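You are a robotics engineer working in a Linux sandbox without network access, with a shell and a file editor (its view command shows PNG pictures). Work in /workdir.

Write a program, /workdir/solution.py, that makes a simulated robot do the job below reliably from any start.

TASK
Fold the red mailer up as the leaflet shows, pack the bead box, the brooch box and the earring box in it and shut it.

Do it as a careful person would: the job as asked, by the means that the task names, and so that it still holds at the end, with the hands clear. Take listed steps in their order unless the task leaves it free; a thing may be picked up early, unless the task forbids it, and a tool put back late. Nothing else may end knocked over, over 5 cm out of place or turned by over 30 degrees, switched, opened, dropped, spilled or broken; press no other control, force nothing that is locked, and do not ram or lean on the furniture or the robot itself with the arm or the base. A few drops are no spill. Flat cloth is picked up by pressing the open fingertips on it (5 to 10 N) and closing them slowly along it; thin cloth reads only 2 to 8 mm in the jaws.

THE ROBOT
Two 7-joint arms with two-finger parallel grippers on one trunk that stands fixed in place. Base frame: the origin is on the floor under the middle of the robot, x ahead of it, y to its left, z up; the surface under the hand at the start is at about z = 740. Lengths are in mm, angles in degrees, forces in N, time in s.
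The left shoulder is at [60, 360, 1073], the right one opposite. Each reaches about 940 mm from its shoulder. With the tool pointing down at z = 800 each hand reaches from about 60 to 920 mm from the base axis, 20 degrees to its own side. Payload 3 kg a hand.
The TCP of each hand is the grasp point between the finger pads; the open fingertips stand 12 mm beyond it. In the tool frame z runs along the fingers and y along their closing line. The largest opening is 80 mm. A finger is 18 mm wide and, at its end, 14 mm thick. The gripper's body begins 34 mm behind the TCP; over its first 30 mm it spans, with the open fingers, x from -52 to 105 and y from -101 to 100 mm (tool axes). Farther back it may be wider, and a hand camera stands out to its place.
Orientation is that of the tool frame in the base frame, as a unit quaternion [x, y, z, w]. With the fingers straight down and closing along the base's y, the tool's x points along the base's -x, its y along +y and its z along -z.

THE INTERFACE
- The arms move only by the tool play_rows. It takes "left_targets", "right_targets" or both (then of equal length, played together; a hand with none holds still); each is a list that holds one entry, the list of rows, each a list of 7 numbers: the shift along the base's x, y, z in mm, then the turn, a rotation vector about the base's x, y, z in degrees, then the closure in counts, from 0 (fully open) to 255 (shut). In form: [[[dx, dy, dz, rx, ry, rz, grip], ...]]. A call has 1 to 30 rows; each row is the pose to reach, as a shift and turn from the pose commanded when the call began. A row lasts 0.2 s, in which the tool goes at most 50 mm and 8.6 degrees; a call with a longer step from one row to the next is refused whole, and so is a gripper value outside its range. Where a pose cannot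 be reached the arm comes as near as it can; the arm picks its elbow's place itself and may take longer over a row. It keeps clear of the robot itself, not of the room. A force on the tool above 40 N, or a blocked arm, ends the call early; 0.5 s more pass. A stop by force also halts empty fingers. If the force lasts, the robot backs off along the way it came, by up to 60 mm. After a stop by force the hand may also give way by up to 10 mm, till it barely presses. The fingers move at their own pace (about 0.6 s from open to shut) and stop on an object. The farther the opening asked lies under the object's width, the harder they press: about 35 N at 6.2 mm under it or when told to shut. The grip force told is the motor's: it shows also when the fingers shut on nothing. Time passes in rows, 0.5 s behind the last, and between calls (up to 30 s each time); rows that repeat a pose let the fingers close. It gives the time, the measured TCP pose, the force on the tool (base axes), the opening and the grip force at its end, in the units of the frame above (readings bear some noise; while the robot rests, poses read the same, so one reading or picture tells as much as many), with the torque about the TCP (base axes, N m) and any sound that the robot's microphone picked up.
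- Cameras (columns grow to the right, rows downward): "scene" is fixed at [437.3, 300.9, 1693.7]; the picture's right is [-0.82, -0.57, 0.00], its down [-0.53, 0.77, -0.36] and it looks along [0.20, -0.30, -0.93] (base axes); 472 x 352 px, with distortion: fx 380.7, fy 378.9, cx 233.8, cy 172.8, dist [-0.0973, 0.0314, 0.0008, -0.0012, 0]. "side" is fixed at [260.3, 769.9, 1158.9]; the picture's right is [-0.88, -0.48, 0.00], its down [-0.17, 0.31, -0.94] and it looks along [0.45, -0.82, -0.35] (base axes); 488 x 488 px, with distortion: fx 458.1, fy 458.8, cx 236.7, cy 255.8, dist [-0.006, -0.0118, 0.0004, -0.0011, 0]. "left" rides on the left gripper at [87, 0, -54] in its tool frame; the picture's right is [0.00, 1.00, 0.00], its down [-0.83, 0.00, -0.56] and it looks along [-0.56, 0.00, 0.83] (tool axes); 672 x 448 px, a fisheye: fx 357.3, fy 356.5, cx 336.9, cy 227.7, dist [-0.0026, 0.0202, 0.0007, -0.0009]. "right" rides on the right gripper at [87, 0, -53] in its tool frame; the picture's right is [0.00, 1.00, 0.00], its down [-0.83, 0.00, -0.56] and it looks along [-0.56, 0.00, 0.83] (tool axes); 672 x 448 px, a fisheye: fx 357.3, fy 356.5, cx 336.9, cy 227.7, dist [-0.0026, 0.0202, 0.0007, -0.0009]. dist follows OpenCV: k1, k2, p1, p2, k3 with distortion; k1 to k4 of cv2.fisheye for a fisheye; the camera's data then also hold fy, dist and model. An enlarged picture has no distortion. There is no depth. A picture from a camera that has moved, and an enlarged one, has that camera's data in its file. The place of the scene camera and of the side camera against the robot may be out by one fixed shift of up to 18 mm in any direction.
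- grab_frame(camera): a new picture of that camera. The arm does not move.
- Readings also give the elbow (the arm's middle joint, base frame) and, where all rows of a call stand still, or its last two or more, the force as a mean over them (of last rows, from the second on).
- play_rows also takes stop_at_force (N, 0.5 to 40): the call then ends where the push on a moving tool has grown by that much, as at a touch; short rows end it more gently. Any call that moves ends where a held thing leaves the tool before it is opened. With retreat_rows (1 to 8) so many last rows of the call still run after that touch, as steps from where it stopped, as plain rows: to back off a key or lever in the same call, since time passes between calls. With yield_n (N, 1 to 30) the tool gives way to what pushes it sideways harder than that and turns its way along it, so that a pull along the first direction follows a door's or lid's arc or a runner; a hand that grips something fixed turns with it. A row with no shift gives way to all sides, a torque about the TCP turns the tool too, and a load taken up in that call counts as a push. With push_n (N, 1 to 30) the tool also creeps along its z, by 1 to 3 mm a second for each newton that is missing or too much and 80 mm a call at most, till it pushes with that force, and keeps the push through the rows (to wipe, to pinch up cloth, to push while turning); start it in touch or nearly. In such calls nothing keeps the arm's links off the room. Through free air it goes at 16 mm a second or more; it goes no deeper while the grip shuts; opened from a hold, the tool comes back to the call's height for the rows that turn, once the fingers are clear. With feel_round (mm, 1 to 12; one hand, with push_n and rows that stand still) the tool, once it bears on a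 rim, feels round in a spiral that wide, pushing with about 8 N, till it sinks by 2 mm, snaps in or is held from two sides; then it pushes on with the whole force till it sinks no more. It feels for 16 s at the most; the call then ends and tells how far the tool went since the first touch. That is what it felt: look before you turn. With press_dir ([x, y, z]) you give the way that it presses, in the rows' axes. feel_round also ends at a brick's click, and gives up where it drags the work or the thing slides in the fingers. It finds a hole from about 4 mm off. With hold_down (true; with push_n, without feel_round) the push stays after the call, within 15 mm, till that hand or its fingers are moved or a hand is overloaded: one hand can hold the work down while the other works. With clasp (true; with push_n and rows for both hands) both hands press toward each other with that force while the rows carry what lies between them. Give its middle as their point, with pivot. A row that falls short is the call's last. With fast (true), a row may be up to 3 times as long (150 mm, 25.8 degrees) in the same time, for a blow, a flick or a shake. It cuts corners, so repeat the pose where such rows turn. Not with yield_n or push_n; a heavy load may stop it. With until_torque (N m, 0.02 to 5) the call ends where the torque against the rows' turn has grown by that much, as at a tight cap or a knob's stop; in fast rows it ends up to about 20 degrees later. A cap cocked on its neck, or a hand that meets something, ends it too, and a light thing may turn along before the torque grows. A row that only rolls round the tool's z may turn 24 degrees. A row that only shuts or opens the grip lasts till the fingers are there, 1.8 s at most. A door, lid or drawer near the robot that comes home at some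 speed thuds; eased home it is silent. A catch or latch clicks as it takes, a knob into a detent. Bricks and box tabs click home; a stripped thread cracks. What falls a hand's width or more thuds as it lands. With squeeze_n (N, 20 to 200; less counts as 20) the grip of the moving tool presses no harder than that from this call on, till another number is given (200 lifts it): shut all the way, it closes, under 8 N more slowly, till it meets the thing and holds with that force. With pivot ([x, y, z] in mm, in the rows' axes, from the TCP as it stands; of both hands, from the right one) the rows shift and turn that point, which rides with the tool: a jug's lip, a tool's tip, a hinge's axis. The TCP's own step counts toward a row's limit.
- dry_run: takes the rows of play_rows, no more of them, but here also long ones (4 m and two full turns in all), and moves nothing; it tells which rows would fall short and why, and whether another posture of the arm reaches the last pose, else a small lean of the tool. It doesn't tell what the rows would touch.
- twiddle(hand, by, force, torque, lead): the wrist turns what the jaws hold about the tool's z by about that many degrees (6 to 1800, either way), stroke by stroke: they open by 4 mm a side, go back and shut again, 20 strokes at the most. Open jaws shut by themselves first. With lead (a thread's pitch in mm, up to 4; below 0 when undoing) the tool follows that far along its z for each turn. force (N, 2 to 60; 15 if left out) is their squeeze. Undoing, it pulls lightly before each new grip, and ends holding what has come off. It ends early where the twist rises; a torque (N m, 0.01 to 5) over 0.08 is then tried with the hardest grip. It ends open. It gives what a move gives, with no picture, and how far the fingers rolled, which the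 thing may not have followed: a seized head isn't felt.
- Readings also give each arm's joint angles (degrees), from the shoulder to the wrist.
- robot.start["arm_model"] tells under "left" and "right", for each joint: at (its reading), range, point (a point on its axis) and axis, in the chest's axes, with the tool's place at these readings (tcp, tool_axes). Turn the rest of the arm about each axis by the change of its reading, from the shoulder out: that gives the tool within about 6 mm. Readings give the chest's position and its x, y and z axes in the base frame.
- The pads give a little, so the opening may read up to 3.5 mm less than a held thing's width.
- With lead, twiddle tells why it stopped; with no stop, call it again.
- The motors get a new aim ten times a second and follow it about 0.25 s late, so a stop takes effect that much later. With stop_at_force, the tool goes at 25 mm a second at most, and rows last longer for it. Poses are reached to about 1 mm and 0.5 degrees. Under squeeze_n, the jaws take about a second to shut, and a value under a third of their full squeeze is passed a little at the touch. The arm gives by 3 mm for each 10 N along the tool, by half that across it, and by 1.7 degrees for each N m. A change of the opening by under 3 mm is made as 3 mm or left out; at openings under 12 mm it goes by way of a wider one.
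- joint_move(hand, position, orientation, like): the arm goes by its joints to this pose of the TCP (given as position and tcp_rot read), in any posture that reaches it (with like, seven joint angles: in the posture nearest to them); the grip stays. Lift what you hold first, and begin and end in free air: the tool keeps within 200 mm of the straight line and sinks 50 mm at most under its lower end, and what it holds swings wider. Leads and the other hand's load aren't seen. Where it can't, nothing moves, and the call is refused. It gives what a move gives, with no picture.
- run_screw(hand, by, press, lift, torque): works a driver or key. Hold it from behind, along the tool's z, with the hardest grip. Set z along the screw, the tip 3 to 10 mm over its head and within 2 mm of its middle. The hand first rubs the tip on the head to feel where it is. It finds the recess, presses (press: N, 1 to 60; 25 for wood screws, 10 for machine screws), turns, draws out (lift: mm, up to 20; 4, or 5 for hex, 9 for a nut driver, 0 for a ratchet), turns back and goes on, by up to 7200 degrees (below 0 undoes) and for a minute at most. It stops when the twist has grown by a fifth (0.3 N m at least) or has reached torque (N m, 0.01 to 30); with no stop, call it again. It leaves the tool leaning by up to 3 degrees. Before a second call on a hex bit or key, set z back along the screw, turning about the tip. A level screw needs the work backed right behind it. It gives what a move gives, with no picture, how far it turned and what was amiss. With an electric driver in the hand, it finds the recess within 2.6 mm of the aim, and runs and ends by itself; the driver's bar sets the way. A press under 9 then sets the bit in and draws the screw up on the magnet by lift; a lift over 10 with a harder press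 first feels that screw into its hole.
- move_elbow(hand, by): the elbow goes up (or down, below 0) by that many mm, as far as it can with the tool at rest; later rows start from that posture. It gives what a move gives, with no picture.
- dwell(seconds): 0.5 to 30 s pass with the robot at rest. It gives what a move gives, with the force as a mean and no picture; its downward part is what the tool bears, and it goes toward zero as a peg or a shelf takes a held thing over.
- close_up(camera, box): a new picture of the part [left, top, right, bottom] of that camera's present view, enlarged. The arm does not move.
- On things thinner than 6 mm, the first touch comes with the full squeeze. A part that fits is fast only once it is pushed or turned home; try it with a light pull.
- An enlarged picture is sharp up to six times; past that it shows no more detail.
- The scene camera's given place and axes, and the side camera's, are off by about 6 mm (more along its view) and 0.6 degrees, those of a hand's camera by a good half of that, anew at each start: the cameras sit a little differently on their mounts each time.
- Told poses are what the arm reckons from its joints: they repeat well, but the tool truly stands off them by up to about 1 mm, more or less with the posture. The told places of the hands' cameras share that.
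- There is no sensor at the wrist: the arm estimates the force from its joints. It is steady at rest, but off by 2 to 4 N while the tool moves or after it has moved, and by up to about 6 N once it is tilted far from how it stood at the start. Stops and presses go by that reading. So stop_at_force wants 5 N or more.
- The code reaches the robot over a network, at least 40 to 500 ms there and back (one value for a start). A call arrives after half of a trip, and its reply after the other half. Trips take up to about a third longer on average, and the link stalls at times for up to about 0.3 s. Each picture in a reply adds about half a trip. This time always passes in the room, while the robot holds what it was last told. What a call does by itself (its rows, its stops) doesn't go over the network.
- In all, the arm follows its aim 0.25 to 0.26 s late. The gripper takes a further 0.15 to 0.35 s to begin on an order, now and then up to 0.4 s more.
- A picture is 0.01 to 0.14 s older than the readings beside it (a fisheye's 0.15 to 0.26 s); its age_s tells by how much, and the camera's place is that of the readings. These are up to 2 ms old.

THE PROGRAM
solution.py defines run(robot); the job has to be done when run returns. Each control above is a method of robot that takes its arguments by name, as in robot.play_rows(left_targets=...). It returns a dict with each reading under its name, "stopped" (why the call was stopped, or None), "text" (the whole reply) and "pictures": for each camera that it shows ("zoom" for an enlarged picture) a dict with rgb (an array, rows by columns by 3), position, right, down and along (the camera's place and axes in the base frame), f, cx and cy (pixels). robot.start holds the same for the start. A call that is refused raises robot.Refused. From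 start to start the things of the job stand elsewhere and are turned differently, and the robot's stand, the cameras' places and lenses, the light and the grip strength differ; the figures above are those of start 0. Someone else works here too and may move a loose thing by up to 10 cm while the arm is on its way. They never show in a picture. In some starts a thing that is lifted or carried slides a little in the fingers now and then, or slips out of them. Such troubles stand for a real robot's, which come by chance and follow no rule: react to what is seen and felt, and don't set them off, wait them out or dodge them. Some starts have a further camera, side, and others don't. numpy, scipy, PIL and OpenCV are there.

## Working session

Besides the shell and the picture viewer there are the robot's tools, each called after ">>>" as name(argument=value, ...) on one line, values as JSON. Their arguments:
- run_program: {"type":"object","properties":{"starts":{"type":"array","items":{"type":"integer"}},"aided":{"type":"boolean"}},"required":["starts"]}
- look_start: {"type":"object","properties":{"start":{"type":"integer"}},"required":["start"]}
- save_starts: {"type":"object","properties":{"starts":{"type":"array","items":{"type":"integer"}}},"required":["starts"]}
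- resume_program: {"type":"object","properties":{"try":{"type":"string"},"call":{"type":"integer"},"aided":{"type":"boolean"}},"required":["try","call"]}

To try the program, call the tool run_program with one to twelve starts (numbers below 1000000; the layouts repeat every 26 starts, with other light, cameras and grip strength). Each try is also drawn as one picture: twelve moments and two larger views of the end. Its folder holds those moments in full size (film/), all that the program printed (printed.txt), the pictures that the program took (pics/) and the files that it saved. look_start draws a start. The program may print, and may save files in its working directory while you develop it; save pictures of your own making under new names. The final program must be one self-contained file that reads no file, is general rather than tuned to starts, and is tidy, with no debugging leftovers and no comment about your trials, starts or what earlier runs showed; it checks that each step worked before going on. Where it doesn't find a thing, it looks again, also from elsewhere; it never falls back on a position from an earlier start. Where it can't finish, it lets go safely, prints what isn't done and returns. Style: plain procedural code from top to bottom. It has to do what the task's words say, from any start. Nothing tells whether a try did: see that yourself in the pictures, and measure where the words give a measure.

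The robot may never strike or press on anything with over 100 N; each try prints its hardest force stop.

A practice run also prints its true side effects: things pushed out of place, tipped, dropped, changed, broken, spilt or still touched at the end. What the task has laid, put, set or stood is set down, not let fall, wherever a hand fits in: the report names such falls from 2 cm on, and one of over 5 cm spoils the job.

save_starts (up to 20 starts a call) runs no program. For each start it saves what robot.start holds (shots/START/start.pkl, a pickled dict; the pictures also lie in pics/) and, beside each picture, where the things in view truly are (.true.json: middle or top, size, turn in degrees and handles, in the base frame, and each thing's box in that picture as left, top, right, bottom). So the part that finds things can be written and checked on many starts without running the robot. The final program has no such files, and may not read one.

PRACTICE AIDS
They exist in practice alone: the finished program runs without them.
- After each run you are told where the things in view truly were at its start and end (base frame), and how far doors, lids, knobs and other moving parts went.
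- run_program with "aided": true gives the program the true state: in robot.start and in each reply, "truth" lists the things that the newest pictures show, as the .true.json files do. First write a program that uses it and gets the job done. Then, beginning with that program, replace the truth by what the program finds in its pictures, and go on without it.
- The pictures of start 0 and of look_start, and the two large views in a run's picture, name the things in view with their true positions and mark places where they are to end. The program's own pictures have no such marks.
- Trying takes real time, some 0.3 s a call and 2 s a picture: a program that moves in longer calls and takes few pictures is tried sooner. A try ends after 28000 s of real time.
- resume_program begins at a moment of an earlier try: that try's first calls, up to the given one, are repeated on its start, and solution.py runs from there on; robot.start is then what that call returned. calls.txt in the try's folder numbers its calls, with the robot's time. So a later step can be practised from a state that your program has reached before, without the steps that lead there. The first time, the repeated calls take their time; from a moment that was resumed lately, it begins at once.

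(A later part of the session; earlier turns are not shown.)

```bash
cd /workdir/runs; grep -H "wall [0-9-]" 034_*/log.txt | cut -c1-100; cat 034_start38/log.txt | grep -v "saw" | cut -c1-230
```

```text
034_start38/log.txt:wall 168
034_start38/log.txt:cpu 32 wall 1904
034_start44/log.txt:wall 118
034_start44/log.txt:cpu 38 wall 2450
034_start57/log.txt:wall 114
034_start57/log.txt:cpu 45 wall 3506
034_start59/log.txt:wall 166
034_start59/log.txt:cpu 40 wall 3359
034_start60/log.txt:wall 117
034_start60/log.txt:cpu 36 wall 2915
034_start77/log.txt:wall 118
034_start77/log.txt:cpu 34 wall 2886
wall 168
0 find_blank () c0 t0
  boxes be:q0.97,1.5,-0.6,-1 br:q0.97,0.7,-1.0,1 ea:q1.00,1.6,-0.6,0
  blank c20 t41 M-0.0,-0.3,-0.1 
  z 740.6 at [ 620. -257.  -82.] work [ 535. -260.  -92.] mounts [-0.3, -2.7, -2.2, 0.1, 0.1, 0.1, 0.3, 3.8, -2.8, 0.1, 0.3, 0.2]
1 start_folding () c22 t41
  press right load 27 unl -0 n3 [49.4, 62.5, 7.6] F[2, -11, 24] w77.3 g1
  look l  c30 t61 M0.0,0.7,-0.1 
  pry_front_up c41 t83 M-0.5,1.8,-0.4 F=37
  route [[578.0, -279.0, -87.0], [535.0, -260.0, -92.0]] spot None
  carry_to_workplace c50 t102 M-1.9,1.5,0.4 F=69
  carried [-34.9, -64.5, 38.8] F[-1, -3, 1] w2.9 g40 [304.3, -123.9, 297.3] F[0, 0, -1] w77.0 g0
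  look r  c54 t104 M-1.7,1.5,0.4 F=69
  press right load 20 unl -3 n3 [62.0, 152.9, 7.9] F[3, -5, 15] w77.0 g0
  raise_back c67 t143 M0.6,-0.2,0.0 F=69 B=38
  look r B,F c74 t156 M0.2,0.5,-0.3 F=49
2 stand_ends_up (1,) c74 t156
  press left load 28 unl -0 n3 [-180.6, 1.0, 7.8] F[-7, -9, 25] w77.0 g0
  look r  c82 t169 M1.7,0.7,-0.1 F=49 B=38
  overfold_back c92 t203 M1.4,-2.3,-1.1 B=84
  look r B c96 t206 M1.6,-2.0,-0.6 F=49 B=84
  overfold_front c103 t228 M0.3,4.5,1.2 F=84 B=84
  look r F c107 t232 M0.3,4.0,1.1 F=84 B=84
  fold_ears c120 t276 M0.8,-0.7,-0.5 Rfe=80 Rbe=80
  look r Rfe,Rbe c125 t284 M0.7,-0.8,-0.1 F=76 B=76
3 stand_ends_up (-1,) c128 t290
  press right load 28 unl -2 n3 [181.8, 1.1, 7.6] F[2, -6, 24] w77.7 g0
  ! c134 t304 travel<photograph left hand out of reach, approached as far as the arm can: row 21 (row 21: the arm would meet the other arm; short by 8.0 mm and 8.0 degrees)
  ! c135 t305 travel<photograph left hand out of reach, approached as far as the arm can: row 1 (row 1: the arm would meet the other arm; short by 5.0 mm and 6.0 degrees)
  ! c136 t306 travel<photograph left hand out of reach, approached as far as the arm can: row 1 (row 1: the arm would meet the other arm; short by 5.0 mm and 6.0 degrees)
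  ! c137 t307 travel<photograph left hand out of reach, approached as far as the arm can: row 1 (row 1: the arm would meet the other arm; short by 5.0 mm and 6.0 degrees)
  ! c138 t308 travel<photograph left hand out of reach, approached as far as the arm can: row 1 (row 1: the arm would meet the other arm; short by 5.0 mm and 6.0 degrees)
  look l  c140 t308 M0.3,-0.4,0.1 F=76 B=76 Rfe=80 Rbe=80
  fold_ears c153 t350 M-0.3,1.0,-0.5 Lfe=79 Lbe=77 Rfe=80 Rbe=80
  ! c155 t355 travel<photograph left hand out of reach, approached as far as the arm can: row 24 (row 24: the arm would meet the other arm; short by 2.0 mm and 3.0 degrees)
  ! c156 t357 travel<photograph left hand out of reach, approached as far as the arm can: row 1 (row 1: the arm would meet the other arm; short by 5.0 mm and 6.0 degrees)
  ! c157 t358 travel<photograph left hand out of reach, approached as far as the arm can: row 1 (row 1: the arm would meet the other arm; short by 5.0 mm and 6.0 degrees)
  ! c158 t359 travel<photograph left hand out of reach, approached as far as the arm can: row 1 (row 1: the arm would meet the other arm; short by 5.0 mm and 6.0 degrees)
  ! c159 t360 travel<photograph left hand out of reach, approached as far as the arm can: row 1 (row 1: the arm would meet the other arm; short by 5.0 mm and 6.0 degrees)
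  look l Lfe,Lbe c161 t360 M-0.3,1.0,-0.2 F=76 B=76 Lfe=79 Rfe=80 Rbe=80
4 build_side_wall (1,) c164 t366
  look r  c167 t372 M-0.5,-0.3,-0.3 Lfe=79 Lbe=77 Rfe=80 Rbe=80
  raise_flap c179 t404 M-1.0,1.0,0.2 F=90 B=75 Lfe=79 Lbe=77 Ro=46
  look r Ro c183 t411 M-1.0,1.0,0.2 F=90 B=75 Lfe=79 Lbe=77 Rfe=85 Rbe=80
  nudge_back_wall c186 t421 M0.5,-0.3,0.2 F=90 B=84 Lfe=79 Lbe=77 Rfe=85 Rbe=81
  roll_flap c198 t439 M0.5,-0.4,0.2 F=90 B=82 Lfe=79 Lbe=77 Rfe=90 Rbe=90 Ro=90 Rt=76 Ri=67
  ! c207 t450 let_go<build_side_wall left hand out of reach, approached as far as the arm can: row 1 (row 1: the arm would meet the other arm; short by 11.0 mm and 0.0 degrees)
  ! c208 t451 let_go<build_side_wall left hand out of reach, approached as far as the arm can: row 1 (row 1: the arm would meet the other arm; short by 24.0 mm and 0.0 degrees)
  TROUBLE a pose is out of reach
  trouble c208 t451 M1.1,-0.5,0.2 F=90 B=82 Lfe=79 Lbe=77 Rfe=90 Rbe=90 Ro=90 Rt=69 Ri=111
  recover
  ! c212 t454 back_off<recover left hand out of reach, approached as far as the arm can: row 1 (row 1: the arm would meet the other arm; short by 11.0 mm and 0.0 degrees)
  ! c213 t455 back_off<recover left hand out of reach, approached as far as the arm can: row 1 (row 1: the arm would meet the other arm; short by 11.0 mm and 0.0 degrees)
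  ! c214 t456 back_off<recover left hand out of reach, approached as far as the arm can: row 1 (row 1: the arm would meet the other arm; short by 11.0 mm and 0.0 degrees)
  ! c215 t456 back_off<recover left hand out of reach, approached as far as the arm can: row 1 (row 1: the arm would meet the other arm; short by 11.0 mm and 0.0 degrees)
  ! c216 t457 back_off<recover left hand out of reach, approached as far as the arm can: row 1 (row 1: the arm would meet the other arm; short by 11.0 mm and 0.0 degrees)
  ! c217 t458 travel<back_off left hand out of reach, approached as far as the arm can: row 1 (row 1: the arm would meet the other arm; short by 36.0 mm and 0.0 degrees)
  ! c218 t459 travel<back_off left hand out of reach, approached as far as the arm can: row 1 (row 1: the arm would meet the other arm; short by 36.0 mm and 0.0 degrees)
  ! c219 t460 travel<back_off left hand out of reach, approached as far as the arm can: row 1 (row 1: the arm would meet the other arm; short by 38.0 mm and 1.0 degrees)
  ! c228 t483 travel<photograph heard: thud
  look lr F,B,lid,tuck c231 t486 M165.2,-264.8,-41.2 
  VISION WRONG
  ! c232 t495 travel<photograph left hand out of reach, approached as far as the arm can: row 17 (row 17: the arm would meet the other arm; short by 39.0 mm and 3.0 degrees)
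  ! c233 t496 travel<photograph left hand out of reach, approached as far as the arm can: row 1 (row 1: the arm would meet the other arm; short by 39.0 mm and 3.0 degrees)
  ! c238 t506 look_afresh<recover right hand out of reach, approached as far as the arm can: row 1 (row 1: the arm would meet the robot's body; short by 34.0 mm and 6.0 degrees)
  ! c239 t507 look_afresh<recover right hand out of reach, approached as far as the arm can: row 1 (row 1: the arm would meet the robot's body; short by 36.0 mm and 6.0 degrees)
  ! c240 t508 look_afresh<recover right hand out of reach, approached as far as the arm can: row 1 (row 1: the arm would meet the robot's body; short by 36.0 mm and 6.0 degrees)
  ! c241 t508 look_afresh<recover right hand out of reach, approached as far as the arm can: row 1 (row 1: the arm would meet the robot's body; short by 36.0 mm and 6.0 degrees)
  ! c242 t509 look_afresh<recover right hand out of reach, approached as far as the arm can: row 1 (row 1: the arm would meet the robot's body; short by 36.0 mm and 6.0 degrees)
  look lr F,B,lid,tuck c243 t509 M0.0,0.0,0.0 
  VISION WRONG
  look r  c246 t514 M0.0,0.0,0.0 
  VISION WRONG
  ! c247 t519 travel<park right hand out of reach, approached as far as the arm can: row 2 (row 2: the arm would meet the robot's body; short by 7.0 mm and 6.0 degrees)
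  ! c248 t520 travel<park right hand out of reach, approached as far as the arm can: row 1 (row 1: the arm would meet the robot's body; short by 9.0 mm and 7.0 degrees)
  ! c249 t521 travel<park right hand out of reach, approached as far as the arm can: row 1 (row 1: the arm would meet the robot's body; short by 9.0 mm and 7.0 degrees)
  ! c250 t522 travel<park right hand out of reach, approached as far as the arm can: row 1 (row 1: the arm would meet the robot's body; short by 9.0 mm and 7.0 degrees)
  ! c251 t522 travel<park right hand out of reach, approached as far as the arm can: row 1 (row 1: the arm would meet the robot's body; short by 9.0 mm and 7.0 degrees)
  ! c252 t526 travel<pinch_front left hand out of reach, approached as far as the arm can: row 12 (row 12: the arm would meet the other arm; short by 37.0 mm and 7.0 degrees)
  TROUBLE a pose is out of reach
  trouble c252 t526 M0.0,0.0,0.0 
  recover
  ! c258 t534 travel<back_off right hand out of reach, approached as far as the arm can: row 1 (row 1: the arm would meet the robot's body; short by 6.0 mm and 0.0 degrees)
  ! c259 t535 travel<back_off right hand out of reach, approached as far as the arm can: row 1 (row 1: the arm would meet the robot's body; short by 36.0 mm and 6.0 degrees)
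  ! c260 t536 travel<back_off right hand out of reach, approached as far as the arm can: row 1 (row 1: the arm would meet the robot's body; short by 36.0 mm and 6.0 degrees)
  ! c261 t536 travel<back_off right hand out of reach, approached as far as the arm can: row 1 (row 1: the arm would meet the robot's body; short by 36.0 mm and 6.0 degrees)
  ! c262 t537 travel<back_off right hand out of reach, approached as far as the arm can: row 1 (row 1: the arm would meet the robot's body; short by 36.0 mm and 6.0 degrees)
  ! c263 t540 travel<photograph left hand out of reach, approached as far as the arm can: row 9 (row 9: the arm would meet the other arm; short by 24.0 mm and 2.0 degrees)
  ! c264 t541 travel<photograph left hand out of reach, approached as far as the arm can: row 1 (row 1: the arm would meet the other arm; short by 39.0 mm and 2.0 degrees)
  ! c265 t541 travel<photograph left hand out of reach, approached as far as the arm can: row 1 (row 1: the arm would meet the other arm; short by 40.0 mm and 3.0 degrees)
  ! c266 t542 travel<photograph left hand out of reach, approached as far as the arm can: row 1 (row 1: the arm would meet the other arm; short by 41.0 mm and 3.0 degrees)
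  ! c267 t543 travel<photograph left hand out of reach, approached as far as the arm can: row 1 (row 1: the arm would meet the other arm; short by 41.0 mm and 3.0 degrees)
  ! c272 t549 look_afresh<recover right hand out of reach, approached as far as the arm can: row 1 (row 1: the arm would meet the robot's body; short by 36.0 mm and 6.0 degrees)
  ! c273 t550 look_afresh<recover right hand out of reach, approached as far as the arm can: row 1 (row 1: the arm would meet the robot's body; short by 36.0 mm and 6.0 degrees)
  ! c274 t551 look_afresh<recover right hand out of reach, approached as far as the arm can: row 1 (row 1: the arm would meet the robot's body; short by 36.0 mm and 6.0 degrees)
  ! c275 t552 look_afresh<recover right hand out of reach, approached as far as the arm can: row 1 (row 1: the arm would meet the robot's body; short by 36.0 mm and 6.0 degrees)
  ! c276 t552 look_afresh<recover right hand out of reach, approached as far as the arm can: row 1 (row 1: the arm would meet the robot's body; short by 36.0 mm and 6.0 degrees)
  look lr F,B,lid,tuck c277 t552 M0.0,0.0,0.0 
  VISION WRONG
  ! c278 t560 travel<pinch_front left hand out of reach, approached as far as the arm can: row 12 (row 12: the arm would meet the other arm; short by 38.0 mm and 7.0 degrees)
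  TROUBLE in recover a pose is out of reach
  recover
  ! c283 t568 travel<back_off right hand out of reach, approached as far as the arm can: row 2 (row 2: the arm would meet the robot's body; short by 36.0 mm and 6.0 degrees)
  ! c284 t569 travel<back_off right hand out of reach, approached as far as the arm can: row 1 (row 1: the arm would meet the robot's body; short by 36.0 mm and 6.0 degrees)
  ! c285 t570 travel<back_off right hand out of reach, approached as far as the arm can: row 1 (row 1: the arm would meet the robot's body; short by 36.0 mm and 6.0 degrees)
  ! c286 t570 travel<back_off right hand out of reach, approached as far as the arm can: row 1 (row 1: the arm would meet the robot's body; short by 36.0 mm and 6.0 degrees)
  ! c287 t571 travel<back_off right hand out of reach, approached as far as the arm can: row 1 (row 1: the arm would meet the robot's body; short by 36.0 mm and 6.0 degrees)
  ! c288 t574 travel<photograph left hand out of reach, approached as far as the arm can: row 9 (row 9: the arm would meet the other arm; short by 15.0 mm and 1.0 degrees)
  ! c289 t575 travel<photograph left hand out of reach, approached as far as the arm can: row 1 (row 1: the arm would meet the other arm; short by 36.0 mm and 3.0 degrees)
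  ! c290 t576 travel<photograph left hand out of reach, approached as far as the arm can: row 1 (row 1: the arm would meet the other arm; short by 38.0 mm and 3.0 degrees)
  ! c291 t577 travel<photograph left hand out of reach, approached as far as the arm can: row 1 (row 1: the arm would meet the other arm; short by 39.0 mm and 3.0 degrees)
  ! c292 t578 travel<photograph left hand out of reach, approached as far as the arm can: row 1 (row 1: the arm would meet the other arm; short by 40.0 mm and 3.0 degrees)
  look lr F,B,lid,tuck c298 t585 M0.0,0.0,0.0 
  VISION WRONG
  ! c299 t592 travel<pinch_front left hand out of reach, approached as far as the arm can: row 11 (row 11: the arm would meet the other arm; short by 11.0 mm and 2.0 degrees)
  ! c300 t593 travel<pinch_front left hand out of reach, approached as far as the arm can: row 1 (row 1: the arm would meet the other arm; short by 23.0 mm and 4.0 degrees)
  TROUBLE in recover a pose is out of reach
  ! c303 t596 back_off<run left hand out of reach, approached as far as the arm can: row 1 (row 1: the arm would meet the other arm; short by 11.0 mm and 0.0 degrees)
  ! c304 t597 back_off<run left hand out of reach, approached as far as the arm can: row 1 (row 1: the arm would meet the other arm; short by 11.0 mm and 0.0 degrees)
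  ! c305 t598 back_off<run left hand out of reach, approached as far as the arm can: row 1 (row 1: the arm would meet the other arm; short by 11.0 mm and 0.0 degrees)
  ! c306 t598 back_off<run left hand out of reach, approached as far as the arm can: row 1 (row 1: the arm would meet the other arm; short by 11.0 mm and 0.0 degrees)
  ! c307 t599 back_off<run left hand out of reach, approached as far as the arm can: row 1 (row 1: the arm would meet the other arm; short by 11.0 mm and 0.0 degrees)
  ! c308 t600 travel<back_off left hand out of reach, approached as far as the arm can: row 1 (row 1: the arm would meet the other arm; short by 22.0 mm and 0.0 degrees)
  end c310 t604 M0.0,0.0,0.0 
cpu 32 wall 1904
```

```bash
cd /workdir/runs; cat 034_start44/log.txt | grep -v "saw" | cut -c1-230 | tail -75
```

```text
  look r  c85 t162 M-0.1,0.8,0.3 F=49 B=38
  overfold_back c96 t196 M-0.6,-1.7,-0.9 B=84 Lbe=-4
  look r B c100 t199 M-0.4,-1.4,-0.4 F=49 B=84 Lbe=-4
  overfold_front c107 t220 M-0.6,4.5,1.3 F=84 B=84 Lbe=-4
  look r F c111 t224 M-0.9,4.5,1.3 F=84 B=84 Lbe=-4
  fold_ears c124 t266 M-0.8,-1.1,-0.4 Lbe=-4 Rfe=76 Rbe=80
  look r Rfe,Rbe c129 t274 M-1.1,-1.1,-0.2 F=75 B=75 Lbe=-4
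3 stand_ends_up (-1,) c132 t280
  press right load 28 unl -1 n3 [180.2, -0.8, 6.8] F[3, -7, 27] w77.0 g0
  look l  c140 t296 M-0.5,0.4,0.1 F=75 B=75 Rfe=76 Rbe=80
  fold_ears c153 t337 M-1.3,1.5,-0.3 Lfe=82 Lbe=78 Rfe=76 Rbe=80
  look l Lfe,Lbe c157 t344 M-1.5,1.1,-0.1 F=74 B=76 Rfe=76 Rbe=80
4 build_side_wall (1,) c160 t350
  look r  c163 t356 M-1.1,0.8,-0.1 Lfe=82 Lbe=77 Rfe=76 Rbe=80
  raise_flap c175 t388 M-2.8,-0.5,0.4 F=90 B=75 Lfe=81 Lbe=77 Ro=45
  look r Ro c179 t395 M-2.8,-0.5,0.4 F=90 B=75 Lfe=81 Lbe=77 Rfe=86 Rbe=80
  nudge_back_wall c182 t404 M0.9,-0.8,0.1 F=90 B=83 Lfe=81 Lbe=77 Rfe=85 Rbe=80
  roll_flap c194 t421 M0.4,-0.8,-0.1 F=90 B=81 Lfe=81 Lbe=77 Rfe=90 Rbe=90 Ro=90 Rt=71 Ri=71
    seat [85.3, -13.4, 21.5] F[0, 2, 0] w13.3 g0  
    seat [85.7, -12.9, 20.6] F[5, -4, 25] w11.8 g28  
    seat [85.1, -13.6, 21.3] F[0, -1, 0] w13.3 g1  
    seat [85.4, -13.9, 21.3] F[1, 1, 0] w9.1 g18  
  ! c213 t452 logged<astride heard: click
    seat [85.0, -13.6, 19.7] F[4, -5, 21] w9.4 g11 CLICK F=88 B=89 Rfe=90 Rbe=90 Ro=90 Rt=80 Ri=100
    seat [85.9, -13.7, 21.7] F[-1, 2, 0] w12.5 g0 CLICK F=88 B=89 Rfe=89 Rbe=89 Ro=90 Rt=85 Ri=94
    seat [84.5, -13.2, 18.5] F[3, -7, 21] w12.5 g0 CLICK F=88 B=89 Rfe=90 Rbe=90 Ro=90 Rt=90 Ri=89
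  seat c215 t456 M0.0,-1.9,0.0 F=88 B=89 Lbe=77 Rfe=90 Rbe=90 Ro=90 Rt=90 Ri=89
  look r Ro c224 t471 M0.5,-1.8,-0.2 Lfe=81 Lbe=77 Rfe=89 Ro=90 Rt=90
5 build_side_wall (-1,) c224 t471
  look l  c227 t475 M-0.1,-0.8,0.1 F=88 Lfe=81 Rfe=89 Rbe=89 Ro=90 Rt=90 Ri=89
  raise_flap c239 t504 M0.1,-0.2,-0.1 F=90 B=88 Rfe=89 Rbe=89 Ro=90 Rt=90 Ri=90
  look l Lo c243 t510 M0.1,-0.2,-0.1 F=90 B=88 Lfe=86 Lbe=84 Rfe=89 Rbe=89 Ro=90 Rt=90 Ri=90
  roll_flap c254 t530 M-1.5,0.1,-0.6 F=90 Lfe=90 Lbe=90 Lo=90 Lt=99 Li=42 Rfe=89 Rbe=89 Ro=90 Rt=90 Ri=90
    seat [-85.9, -14.1, 21.9] F[-1, -1, 2] w13.1 g0  
  ! c269 t552 logged<astride heard: click
    seat [-84.3, -13.5, 19.0] F[-2, -6, 18] w13.1 g0 CLICK F=90 Lfe=90 Lbe=90 Lo=90 Lt=90 Li=89
  seat c269 t552 M-1.3,0.1,-0.6 F=90 Lfe=90 Lbe=90 Lo=90 Lt=90 Li=89 Rfe=89 Rbe=89 Ro=90 Rt=90 Ri=90
  look l Lo c278 t566 M-0.7,0.0,-1.1 Lfe=89 Lt=90 Rfe=89 Rbe=89 Ro=90 Rt=90 Ri=90
6 pack_box ('bead box',) c278 t566
  boxes ea:q0.85,1.7,-1.3,-0 br:q0.80,0.1,-1.3,0 be:q1.00,0.4,-0.7,0
  boxes br:q0.75,-0.2,-1.9,0 be:q1.00,0.0,-1.1,0
  set_box_in c292 t596 M-2.9,-0.5,-0.3 F=90 B=89 Lfe=89 Lbe=89 Lo=90 Lt=90 Li=89 Rt=90
  area 2646.0 be:[-47.2, -4.2, 9.9]y-90 ea:[-204.3, 241.0, 12.9]y-48 br:[-258.7, 184.7, 12.9]y-44 M-3.0,-0.2,-0.8 Lfe=89 Lbe=89 Lo=90 Lt=90 Li=89 Rfe=89 Ro=90 Rt=90
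7 pack_box ('brooch box',) c296 t601
  boxes ea:q0.97,1.7,-0.8,-0 br:q0.98,0.2,-1.0,0
  boxes ea:q1.00,1.6,-1.1,-0 br:q1.00,0.4,-0.8,0
  set_box_in c310 t628 M1.0,-0.2,-0.3 F=90 B=89 Lt=90 Rfe=89 Rbe=89 Ro=90 Rt=90 Ri=90
  area 5274.0 be:[-43.1, -4.7, 9.9]y-90 ea:[-204.5, 242.0, 12.9]y-48 br:[41.5, -4.0, 9.9]y0 M1.0,-0.4,0.2 Lfe=89 Lo=90 Lt=90 Li=89 Rfe=89 Ro=90 Rt=90 Ri=90
8 pack_box ('earring box',) c314 t632
  boxes ea:q1.00,0.3,-0.5,-1
  boxes ea:q0.87,1.3,-1.4,-1
  ! c319 t644 pick_up_box<bring_box_nearer the left forearm leant on something, up to 17 N stopped in row 2 (left hand): the arm was blocked (forearm on something outside); the commanded pose is now the measured one
  TROUBLE the left hand met something
  trouble c319 t644 M1.4,-0.4,0.2 Lbe=89 Lo=90 Lt=90 Li=89 Rfe=89 Ro=90 Rt=90
  recover
  ! c321 t644 back_off<recover the left forearm leant on something, up to 5 N
  look lr F,B,lid,tuck c335 t671 M1.7,0.0,0.2 Lfe=89 Lt=90
  boxes ea:q1.00,0.4,-0.8,-1
  boxes ea:q0.89,1.1,-1.7,-0
  ! c340 t686 pick_up_box<bring_box_nearer the left forearm leant on something, up to 25 N stopped in row 1 (left hand): the arm was blocked (forearm on something outside); the commanded pose is now the measured one
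  TROUBLE the left hand met something
  trouble c340 t686 M-0.7,-0.1,0.3 B=89 Lfe=89 Lbe=89 Lo=90 Lt=90 Li=89
  recover
  ! c342 t686 back_off<recover the left forearm leant on something, up to 4 N
  look lr F,B,lid,tuck c353 t708 M-1.5,-0.3,-0.7 Lfe=89 Lt=90
  boxes ea:q1.00,0.1,-0.7,-0
  boxes ea:q0.91,1.3,-1.4,-0
  boxes ea:q1.00,3.4,0.3,-0
  set_box_in c376 t760 M223.2,-39.6,-4.3 F=90 B=91 lid=6 Lfe=89 Lbe=90 Lo=90 Lt=90 Li=89 Lw=6
  area 2250.0 be:[163.5, -33.3, 9.9]y82 ea:[-6.2, -0.1, 6.9]y-90 br:[254.2, -47.6, 9.9]y-11 M223.3,-39.5,-4.3 F=90 B=91 lid=6 Rfe=89 Rbe=90 Ro=90 Rt=89 Ri=90
  TROUBLE the earring box is not seen in the mailer
  trouble c380 t764 M223.3,-39.5,-4.3 F=90 B=91 lid=6 Rfe=89 Rbe=90 Ro=90 Rt=89 Ri=90
GUARD
  end c381 t764 M223.3,-39.5,-4.3 F=90 B=91 lid=6 Rfe=89 Rbe=90 Ro=90 Rt=89 Ri=90
cpu 38 wall 2450
```

View /workdir/runs/034_start38/film.png

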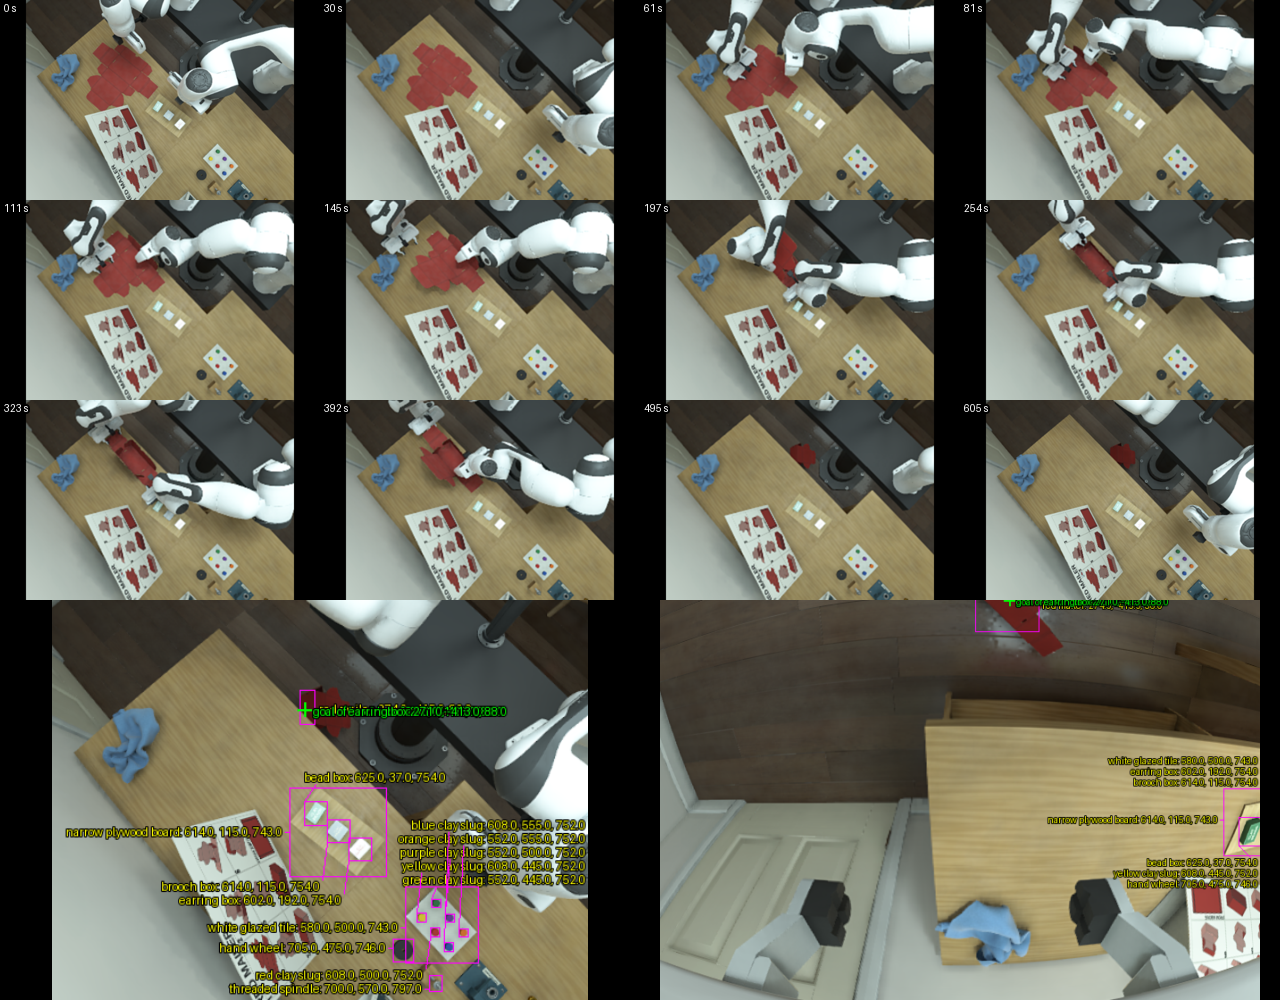

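```bash
cd /workdir/runs; for s in 57 59; do echo == $s; grep -v "saw\|boxes\|^  look .*M" 034_start$s/log.txt | cut -c1-190; done
```

```text
== 57
wall 114
0 find_blank () c0 t0
  blank c20 t44 M0.5,-0.4,-0.0 
  z 740.5 at [ 636. -174. -131.] work [ 565. -185.  -95.] mounts [2.6, 0.0, -3.6, 0.1, 0.2, 0.4, 1.9, 0.2, -4.9, 0.1, -0.6, 0.3]
1 start_folding () c22 t44
  press right load 27 unl -2 n3 [48.8, 62.3, 8.1] F[11, -7, 23] w76.9 g0
  pry_front_up c41 t90 M-1.4,1.3,-0.8 F=38
  press right load 11 unl -1 n2 [43.5, 275.5, 9.3] F[3, -1, 7] w0.0 g26
  route [[501.0, -160.0, -113.0], [565.0, -185.0, -95.0]] spot [ 817.  -387.   740.5]
  carry_to_workplace c53 t116 M-0.4,1.3,-1.2 F=69
  carried [-34.7, -64.2, 39.7] F[1, 0, 2] w2.8 g34 [178.7, 268.7, 5.8] F[0, -1, 3] w0.0 g27
  press right load 20 unl -1 n3 [61.8, 152.7, 8.2] F[3, -9, 17] w76.7 g0
  raise_back c72 t161 M0.6,-1.2,0.4 F=69 B=33
  VISION WRONG
  TROUBLE the back wall did not come up
  trouble c79 t175 M0.0,0.0,0.0 F=49
  recover
  VISION WRONG
  press right load 27 unl -1 n3 [49.7, 63.2, 8.0] F[4, -10, 23] w77.1 g0
  VISION WRONG
  route [[568.0, -184.0, -95.0], [565.0, -185.0, -95.0]] spot None
  carry_to_workplace c108 t235 M-0.3,1.0,-0.2 F=69 B=9
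  carried [-34.7, -64.4, 38.6] F[-1, 0, 3] w2.8 g34 [387.9, -131.8, 297.4] F[1, 1, 0] w77.0 g0
  VISION WRONG
  press right load 20 unl -1 n2 [61.3, 152.8, 8.2] F[2, -8, 15] w76.9 g0
  raise_back c124 t276 M0.4,1.7,0.3 F=70 B=38
2 stand_ends_up (1,) c131 t290
  press left load 28 unl 0 n3 [-181.3, 1.4, 7.6] F[-6, -7, 25] w76.6 g0
  overfold_back c149 t338 M1.1,-3.9,-1.0 B=83
  overfold_front c160 t365 M0.4,4.3,1.2 F=84 B=83
  fold_ears c177 t414 M0.3,-1.7,-0.1 Rfe=78 Rbe=80
3 stand_ends_up (-1,) c185 t429
  press right load 28 unl -1 n3 [181.2, 0.6, 7.9] F[4, -11, 26] w76.9 g0
  fold_ears c206 t489 M-0.6,0.6,-0.5 Lfe=81 Lbe=78 Rfe=78 Rbe=80
4 build_side_wall (1,) c213 t503
  raise_flap c228 t544 M-0.6,-0.9,-0.4 F=90 B=75 Lfe=81 Lbe=78 Ro=47
  nudge_back_wall c235 t560 M0.3,-1.0,0.2 F=90 B=82 Lfe=81 Lbe=78 Rfe=85 Rbe=80
  roll_flap c247 t578 M0.3,-1.2,0.2 F=90 B=80 Lfe=81 Lbe=78 Rfe=89 Rbe=89 Ro=88 Rt=76 Ri=68
    seat [85.9, -13.2, 22.0] F[0, -1, 2] w13.2 g1  
    seat [85.5, -12.7, 21.7] F[2, -7, 24] w13.2 g0  
    seat [86.1, -13.2, 22.1] F[0, 0, 3] w13.2 g0  
    seat [86.3, -13.6, 22.2] F[0, -1, 3] w9.0 g23  
    seat [86.1, -13.2, 21.8] F[3, -9, 26] w9.1 g23  
  ! c267 t613 logged<astride heard: click
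    seat [86.4, -14.0, 21.7] F[0, 0, -1] w13.2 g0 CLICK F=88 B=90 Rfe=89 Rbe=90 Ro=90 Rt=81 Ri=98
    seat [84.8, -13.1, 19.5] F[1, -8, 23] w13.2 g0 CLICK F=88 B=90 Rfe=90 Rbe=90 Ro=90 Rt=90 Ri=89
  seat c268 t615 M1.3,-0.3,-0.1 F=88 B=90 Lbe=78 Rfe=90 Rbe=90 Ro=90 Rt=90 Ri=89
5 build_side_wall (-1,) c277 t631
  raise_flap c292 t667 M0.2,-0.4,0.1 F=90 B=88 Rfe=89 Rbe=89 Ro=90 Rt=90 Ri=89
  roll_flap c307 t695 M-0.7,-2.3,-0.5 F=90 Lfe=90 Lbe=90 Lo=90 Lt=100 Li=41 Rfe=89 Rbe=89 Ro=90 Rt=90 Ri=89
    seat [-85.4, -14.3, 21.9] F[1, -1, 1] w13.2 g0  
    seat [-83.8, -12.8, 21.4] F[-3, -6, 18] w13.2 g0  
    seat [-85.7, -13.7, 22.0] F[0, -2, 0] w13.2 g0  
    seat [-85.5, -14.0, 22.1] F[0, -2, 0] w9.2 g14  
  ! c319 t712 logged<astride heard: click
    seat [-84.7, -13.2, 20.5] F[-3, -7, 17] w9.2 g14 CLICK F=90 Lfe=90 Lbe=90 Lo=90 Lt=80 Li=100
    seat [-86.2, -13.7, 22.1] F[0, -1, 1] w13.4 g0 CLICK F=90 Lfe=89 Lbe=89 Lo=90 Lt=86 Li=94
    seat [-84.2, -13.2, 19.4] F[-4, -7, 18] w13.4 g0 CLICK F=90 Lfe=90 Lbe=90 Lo=90 Lt=90 Li=89
  seat c321 t716 M0.3,-1.7,-0.8 F=90 Lfe=90 Lbe=90 Lo=90 Lt=90 Li=89 Rfe=89 Rbe=89 Ro=90 Rt=90 Ri=89
6 pack_box ('bead box',) c330 t733
  set_box_in c344 t765 M-1.8,-1.7,-0.5 F=90 B=89 Lfe=89 Lbe=89 Lo=90 Lt=90 Li=89 Rt=90
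  area 2934.0 be:[-45.9, -4.7, 10.5]y-89 ea:[-438.7, 15.3, 13.5]y-61 br:[-373.6, 58.9, 13.5]y-56 M-2.0,-1.7,-0.4 Lfe=89 Lo=90 Lt=90 Li=89 Rfe=89 Ro=90 Rt=90 Ri=89
7 pack_box ('brooch box',) c348 t770
  set_box_in c362 t800 M3.3,-1.8,-0.4 F=90 B=89 Lt=90 Rfe=89 Rbe=89 Ro=90 Rt=90 Ri=90
  area 5076.0 be:[-41.9, -4.3, 10.5]y-89 ea:[-438.8, 16.3, 13.5]y-61 br:[43.4, -4.0, 10.5]y-0 M3.4,-1.9,-0.4 Lfe=89 Lo=90 Lt=90 Rfe=89 Rbe=89 Ro=90 Rt=90 Ri=90
8 pack_box ('earring box',) c366 t805
  set_box_in c380 t833 M3.5,-1.9,-0.4 F=90 B=89 Lfe=89 Lbe=89 Lo=90 Lt=90 Li=89 Rt=90
  area 7668.0 be:[-40.9, -4.2, 10.5]y-89 ea:[-3.8, -3.6, 18.5]y-89 br:[43.4, -4.0, 10.5]y-0 M3.4,-1.9,-0.4 Lfe=89 Lo=90 Lt=90 Rfe=89 Rbe=89 Ro=90 Rt=90 Ri=90
9 shut_mailer () c384 t839
  crease_tuck c402 t884 M-1.1,-1.7,-0.5 F=90 B=90 tuck=41 Rfe=89 Rbe=89 Ro=90 Rt=90 Ri=90
  fold_wing c410 t913 M-1.2,-1.8,-0.5 F=90 Lbe=89 Lo=90 Lt=90 Li=90 Lw=99 Rfe=89 Rbe=89 Ro=90 Rt=89 Ri=91
  TROUBLE the left wing does not stay in
  trouble c415 t921 M-1.7,-1.8,-0.1 F=90 B=90 Lfe=89 Li=90 Rfe=89 Rbe=89 Ro=90 Rt=89 Ri=91
  recover
  press left load 28 unl -3 n4 [-80.4, 0.9, 73.6] F[-5, -4, 23] w57.3 g1
  fold_wing c444 t1000 M1.4,-1.0,0.5 F=90 B=90 Lfe=90 Lbe=90 Lo=90 Lt=94 Li=85 Lw=99 Rt=88 Rw=99
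  ! c460 t1029 lead_tuck_in<g stopped in row 2 (right hand): the held thing left the tool; the commanded pose is now the measured one
  lead_tuck_in c466 t1038 M1.5,-0.8,0.1 F=90 B=91 lid=82 tuck=96 Lfe=89 Lo=90 Lt=94 Li=85 Lw=99 Rt=87 Rw=99
  press_lid_home c471 t1046 M1.5,-0.5,0.1 F=89 lid=91 tuck=89 Lfe=89 Lbe=90 Lo=90 Lt=94 Li=85 Lw=99 Rt=87 Rw=99
  end c477 t1061 M0.7,-2.1,0.4 Lfe=89 Lo=90 Lt=94 Li=85 Lw=99 Rfe=89 Rbe=90 Ro=90 Rt=87 Ri=93 Rw=99
cpu 45 wall 3506
== 59
wall 166
0 find_blank () c0 t0
  blank c20 t47 M-0.2,-1.5,0.1 
  z 740.6 at [ 634. -189.  -87.] work [ 565. -190.  -95.] mounts [6.6, 2.0, 1.5, -0.2, -0.0, 0.1, 3.8, 0.4, 1.4, 0.1, 0.2, 0.0]
1 start_folding () c22 t47
  press right load 27 unl -1 n3 [49.6, 62.2, 7.6] F[5, -9, 23] w76.9 g0
  pry_front_up c41 t96 M-0.4,1.3,-0.0 F=38
  route [[600.0, -189.0, -91.0], [565.0, -190.0, -95.0]] spot None
  carry_to_workplace c50 t119 M-0.9,1.5,0.1 F=69
  carried [-35.4, -64.7, 38.6] F[2, -1, 3] w3.0 g25 [382.4, -131.3, 297.5] F[1, 1, 0] w76.9 g0
  press right load 20 unl -1 n3 [61.2, 152.4, 7.5] F[2, -9, 16] w77.5 g1
  raise_back c67 t166 M0.4,-2.5,0.1 F=70 B=38
2 stand_ends_up (1,) c74 t182
  press left load 28 unl 1 n3 [-181.5, 0.6, 7.6] F[-3, -6, 27] w77.2 g0
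  overfold_back c93 t236 M1.2,-4.4,-0.7 F=49 B=84
  overfold_front c103 t263 M0.6,4.3,1.6 F=83 B=84
  fold_ears c120 t315 M0.2,-2.4,-0.3 Rfe=77 Rbe=81
3 stand_ends_up (-1,) c128 t333
  press right load 28 unl -0 n3 [182.2, -0.3, 7.7] F[2, -10, 27] w76.9 g0
  fold_ears c149 t400 M-0.6,0.0,-0.2 Lfe=79 Lbe=79 Rfe=77 Rbe=81
4 build_side_wall (1,) c156 t416
  raise_flap c171 t460 M-1.2,1.4,0.5 F=90 B=74 Lfe=79 Lbe=79 Ro=46
  nudge_back_wall c178 t479 M1.7,-2.8,-0.3 F=90 B=83 Lfe=78 Lbe=79 Rfe=85 Rbe=81
  roll_flap c190 t502 M0.7,-3.0,-0.5 F=90 B=82 Lfe=78 Lbe=79 Rfe=90 Rbe=90 Ro=90 Rt=82 Ri=60
    seat [85.7, -13.8, 22.0] F[0, 1, 2] w13.2 g0  
    seat [85.2, -13.3, 21.2] F[2, -5, 24] w13.2 g0  
    seat [85.6, -14.6, 21.8] F[0, 0, 0] w13.5 g0  
    seat [85.9, -14.6, 21.8] F[1, 0, 2] w9.2 g17  
  ! c209 t539 logged<astride heard: click
    seat [85.8, -13.8, 19.3] F[4, -5, 19] w9.6 g9 CLICK F=88 B=88 Rfe=89 Rbe=89 Ro=90 Rt=89 Ri=91
    seat [85.5, -14.2, 21.5] F[0, -1, 0] w12.5 g0 CLICK F=88 B=88 Rfe=89 Rbe=89 Ro=90 Rt=90 Ri=90
    seat [84.7, -13.6, 19.0] F[1, -8, 25] w12.5 g0 CLICK F=88 B=88 Rfe=90 Rbe=90 Ro=90 Rt=91 Ri=89
  seat c211 t543 M0.7,-3.2,-0.0 F=88 B=88 Lbe=79 Rfe=90 Rbe=90 Ro=90 Rt=91 Ri=89
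5 build_side_wall (-1,) c220 t562
  raise_flap c235 t602 M-0.8,-0.1,0.5 F=90 B=88 Rfe=89 Rbe=89 Ro=90 Rt=90 Ri=89
  VISION WRONG
  roll_flap c250 t634 M1.1,0.2,-0.1 F=90 Lfe=89 Lbe=89 Lo=89 Lt=98 Li=43 Rfe=89 Rbe=89 Ro=90 Rt=90 Ri=89
  ! c256 t644 astride<squeeze_wall heard: click
    seat [-84.9, -14.2, 21.2] F[-2, 0, 0] w13.5 g0 CLICK F=90 Lfe=89 Lbe=89 Lo=90 Lt=84 Li=96
    seat [-83.3, -13.2, 19.1] F[-4, -5, 15] w13.5 g0 CLICK F=90 Lfe=90 Lbe=90 Lo=90 Lt=90 Li=89
  seat c261 t652 M1.6,0.5,-0.2 F=90 Lfe=90 Lbe=90 Lo=90 Lt=90 Li=89 Rfe=89 Rbe=89 Ro=90 Rt=90 Ri=89
6 pack_box ('bead box',) c270 t670
  set_box_in c284 t705 M-2.0,-1.5,0.0 F=90 B=89 Lfe=89 Lbe=89 Lo=90 Lt=90 Li=89 Rt=90
  area 3069.0 be:[-46.6, -5.3, 10.4]y-90 ea:[-338.9, -10.9, 13.4]y-72 br:[-411.0, -41.0, 13.4]y-68 M-1.8,-1.5,0.0 Lfe=89 Lbe=89 Lo=90 Lt=90 Li=89 Rfe=89 Ro=90 Rt=90 Ri=89
7 pack_box ('brooch box',) c288 t712
  set_box_in c302 t746 M2.5,-1.6,0.0 F=90 B=89 Lt=90 Rfe=89 Rbe=89 Ro=90 Rt=90 Ri=89
  area 5283.0 be:[-42.6, -5.0, 10.4]y-90 ea:[-338.9, -10.9, 13.4]y-72 br:[42.5, -4.1, 10.4]y-90 M2.2,-1.5,0.0 Lfe=89 Lo=90 Lt=90 Li=89 Rfe=89 Rbe=89 Ro=90 Rt=90 Ri=89
8 pack_box ('earring box',) c306 t753
  set_box_in c320 t782 M2.5,-1.4,-0.1 F=90 B=89 Lfe=89 Lbe=89 Lo=90 Lt=90 Li=89 Rt=90
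  area 7650.0 be:[-42.6, -5.0, 10.4]y-90 ea:[-4.5, -5.4, 10.4]y-90 br:[42.5, -4.1, 10.4]y-90 M2.2,-1.5,0.0 Lfe=89 Lo=90 Lt=90 Li=89 Rfe=89 Rbe=89 Ro=90 Rt=90 Ri=89
9 shut_mailer () c324 t788
  crease_tuck c342 t837 M-0.2,-2.2,0.1 F=90 B=89 tuck=45 Rfe=89 Rbe=89 Ro=90 Rt=90 Ri=90
  fold_wing c350 t868 M-0.2,-2.1,-0.0 F=90 B=90 Lbe=89 Lo=90 Lt=90 Lw=96 Rfe=89 Rbe=89 Ro=90 Rt=89 Ri=90
  press left load 28 unl 1 n4 [-80.5, 0.4, 73.2] F[-4, -10, 27] w56.4 g1
  fold_wing c375 t945 M-1.8,3.4,4.1 F=90 B=90 Lfe=90 Lbe=90 Lo=90 Lt=95 Li=84 Lw=126 Rt=88 Rw=47
  TROUBLE the right wing does not stay in
  trouble c380 t954 M1.1,-2.5,-0.0 F=90 B=90 tuck=44 Lfe=90 Lbe=89 Lo=90 Lt=95 Li=84 Lw=124 Rt=88
  recover
  press left load 28 unl 0 n3 [-80.5, -0.0, 73.3] F[-4, -6, 26] w56.1 g0
  fold_wing c408 t1042 M1.0,-0.4,1.2 F=90 B=90 Lfe=90 Lbe=90 Lo=90 Lt=94 Li=85 Lw=96 Rt=88 Rw=98
  ! c420 t1068 lead_tuck_in<g stopped in row 3 (right hand): the held thing left the tool; the commanded pose is now the measured one
GUARD
  end c428 t1081 M0.3,-1.5,-0.2 F=90 lid=73 tuck=102 Lfe=89 Lbe=90 Lo=90 Lt=95 Li=84 Lw=96 Rt=87 Rw=98
cpu 40 wall 3359
```

```bash
cd /workdir; cat src/p3.py
```

```text
# ---------------------------------------------------------------- moving

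def measured(side):
    return vec(*latest[f'{NAME[side]}_position']), Rotation.from_quat(latest[f'{NAME[side]}_tcp_rot']).as_matrix()


def opening(side):
    return latest[f'{NAME[side]}_grip_width']


def force(side):
    """The force on that hand, in the mailer's axes."""
    return vec(*latest[f'{NAME[side]}_ft_force']) @ mailer_frame()[1]


def wait(seconds):
    latest.update(robot.dwell(seconds=seconds))


def require(condition, complaint):
    if not condition:
        raise Trouble(complaint)


def lean_and_roll(side, axes):
    """An orientation as a lean (a rotation vector) after a roll about the vertical that this wrist can make."""
    across = np.cross(-H, axes[:, 2])
    lean = across / (np.linalg.norm(across) + 1e-9) * np.degrees(np.arccos(np.clip(-axes[2, 2], -1, 1)))
    x = turn(lean, -1) @ axes[:, 0]
    return lean, ROLL_MIDDLE[side] + wrapped(np.degrees(np.arctan2(-x[1], -x[0])) - ROLL_MIDDLE[side])


def rows_through(side, poses, step, swing):
    """Poses at most a step and a swing apart that lead from the hand's aim through the given ones."""
    rows = [aim[side]]
    for position, axes, width in poses:
        start = np.hstack([rows[-1][0], *lean_and_roll(side, rows[-1][1]), rows[-1][2]])
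        change = np.hstack([position, *lean_and_roll(side, axes), start[7] if width is None else width]) - start
        length = max(np.linalg.norm(change[:3]) / step, (np.linalg.norm(change[3:6]) + abs(change[6])) / swing)
        count = max(1, int(np.ceil(length - 1e-6)))
        for row in start + change * np.arange(1, count + 1)[:, None] / count:
            rows.append((row[:3], turn(row[3:6], 1) @ turn(H, row[6]) @ DOWN, row[7]))
    return rows[1:]


def as_targets(side, rows):
    position, axes, _ = aim[side]
    targets = [[*(row[0] - position), *Rotation.from_matrix(row[1] @ axes.T).as_rotvec(degrees=True),
                round(255 * (1 - np.clip(row[2], 0, 80) / 80))] for row in rows]
    return {f'{NAME[side]}_targets': [np.array(targets).tolist()]}


def move(side, *poses, step=44, swing=8.4, touch=None, firm=False, loaded=False, rough=False):
    """Take a hand through the poses. With touch it stops at that force; the result tells whether it did.

    A firm move may end at the robot's own force limit. A loaded hand must keep what it holds. A rough move
    may fall short of a pose that is out of reach."""
    rows, hitches = rows_through(side, poses, step, swing), 0
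    latest['busy hand'] = side
    while rows:
        batch, rows = rows[:30], rows[30:]
        latest.update(robot.play_rows(**as_targets(side, batch), **({'stop_at_force': touch} if touch else {})))
        aim[side] = batch[-1]
        sounds.extend(re.findall(r'click', latest['text']))
        if not latest['stopped'] and 'out of reach' not in latest['text']:
            continue
        number = re.search(r'row (\d+)', latest['text'])
        last = min(int(number[1]), len(batch)) - 1 if number else 0
        aim[side] = (*measured(side), batch[last][2])
        hitches += 1
        if not latest['stopped']:
            near = np.linalg.norm(aim[side][0] - batch[last][0]) < 15
            require(rough or near and hitches < 5, 'a pose is out of reach')
            rest = (batch[last + 1:] + rows)[2 * rough * hitches:] or (batch[last + 1:] + rows)[-1:]
            rows = rows_through(side, rest, step, swing) if hitches < 5 else []
        elif 'left the tool' in latest['text']:
            require(not loaded and hitches < 5, 'the hand lost what it held')
            rows = rows_through(side, batch[last:] + rows, step, swing)
        else:
            require(touch or firm, f'the {NAME[side]} hand met something')
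            return True
    return False


def jaws(side, width):
    move(side, (*aim[side][:2], width))


def shifted(pose, offset):
    """A pose moved by an offset that is given in the mailer's axes."""
    return (pose[0] + mailer_frame()[1] @ offset, *pose[1:])


def pivoted(pose, point, axis, angle):
    """A pose turned about a line that is given in the mailer's frame."""
    centre, fold = in_room(point), turn(mailer_frame()[1] @ axis, angle)
    return centre + fold @ (pose[0] - centre), fold @ pose[1], pose[2]


def travel(side, goal, *further, high=150, **options):
    """Rise to that height over the table at least, cross over, come down on the goal and go on from there."""
    def raised(pose):
        return (vec(*pose[0][:2], max(pose[0][2], known['z'] + high)), *pose[1:])

    move(side, raised(aim[side]), raised(goal), goal, *further, **options)


def tips(point, z, x, width=None, finger=None, face=0):
    """The pose that brings the middle between the fingertips to a point; all in the mailer's frame.

    With finger, a direction, the finger on that side comes there instead, face mm out from its pad."""
    axes, offset = tool_axes(z, x), vec(0, 0, 12)
    if finger is not None:
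        offset[1] = np.sign(axes[:, 1] @ finger) * (width / 2 + face)
    return in_room(point - axes @ offset), mailer_frame()[1] @ axes, width


def from_side(side, pitch, heading=0):
    """The tool's z and x for a hand that comes from that side, pitched down, with its camera on top."""
    inward = turn(H, heading) @ (-side * U)
    return inward * cos(pitch) - H * sin(pitch), inward * sin(pitch) + H * cos(pitch)


def from_top(toward_u=0, toward_v=0):
    """The tool's z and x for a hand that comes from above and leans so, with its camera to the front."""
    return -vec(np.tan(np.radians(toward_u)), np.tan(np.radians(toward_v)), 1), -V


def park(side, high=200):
    travel(side, tips(vec(side * 260, -20, 200), *from_top()), high=high, rough=True)
    aim[side] = (*measured(side), aim[side][2])


def lift_off(side, offset):
    """Take the load off a hand that presses down, and move it away by that offset."""
    pose = (*measured(side), None)
    move(side, shifted(pose, 4 * H), step=3)
    move(side, shifted(pose, offset))


def back_off():
    """Let go with the busy hand and then with the holding one; draw each back the way it points, and up."""
    for side in (latest['busy hand'], -latest['busy hand']):
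        position, axes = measured(side)
        if position[2] < known['z'] + 240:
            move(side, (position + 2 * H, axes, None), step=4, rough=True)
            jaws(side, min(80, max(opening(side) + 8, 30)))
            move(side, (position - 60 * axes[:, 2] + 8 * H, axes, None), step=12, rough=True)
        travel(side, (vec(*STAND_BY[side]), DOWN, None), high=260, rough=True)


# ---------------------------------------------------------------- looking

def eye_pose(side, target, heading, distance, tilt):
    """A pose from which the hand's camera sees the target along that heading, tilted from the vertical."""
    for tilt in range(tilt, 66, 5):
        axes = turn(H, heading) @ turn(V, 24 - tilt) @ DOWN
        position = target - distance * turn(H, heading) @ vec(sin(tilt), 0, -cos(tilt)) - axes @ CAMERA_MOUNT
        if spare_reach(side, position, axes[:, 2]) > 15:
            break
    return position, axes, 80


def photograph(side, pose, high=150):
    travel(side, pose, pose, pose, high=high, rough=True)
    aim[side] = (*measured(side), 80)
    return make_view(side, robot.grab_frame(camera=NAME[side])['pictures'][NAME[side]], aim[-side])


def view_mailer(side):
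    """Photograph the mailer from that side's front corner; the higher it stands, the flatter the view."""
    risen = np.clip(known['back'] / 75, 0, 1)
    target = in_room(vec(side * 30, 15 * risen, 10 + 55 * risen))
    return photograph(side, eye_pose(side, target, side * 42, 355, int(40 + 12 * risen)), high=200 + 60 * risen)


def look(side, *creases, slack=30):
    """See with one hand where the mailer stands, and at what angles these creases are."""
    before = mailer_frame()[0]
    state, share = read_mailer([view_mailer(side)], creases)
    require(share > 0.6, 'the mailer does not look as it should')
    known.update(state)
    require(np.linalg.norm(mailer_frame()[0] - before) < slack, 'the mailer has moved')


def look_afresh():
    """See with both hands where the mailer stands, taking none of its angles for granted."""
    creases = ['front', 'back', 'lid', 'tuck']
    for name in NAME.values():
        ears = [f'{name} front ear', f'{name} back ear'] if known[f'{name} wall'] < 30 else []
        creases += [f'{name} wall', f'{name} wing', *ears]
    for _ in range(2):
        views, before = [], mailer_frame()[0]
        for side in NAME:
            views.append(view_mailer(side))
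            move(side, (vec(*STAND_BY[side]), DOWN, None), rough=True)
        state, share = read_mailer(views, creases)
        require(share > 0.5, 'the mailer is not in sight')
        known.update(state)
        if np.linalg.norm(mailer_frame()[0] - before) < 40:
            break
```

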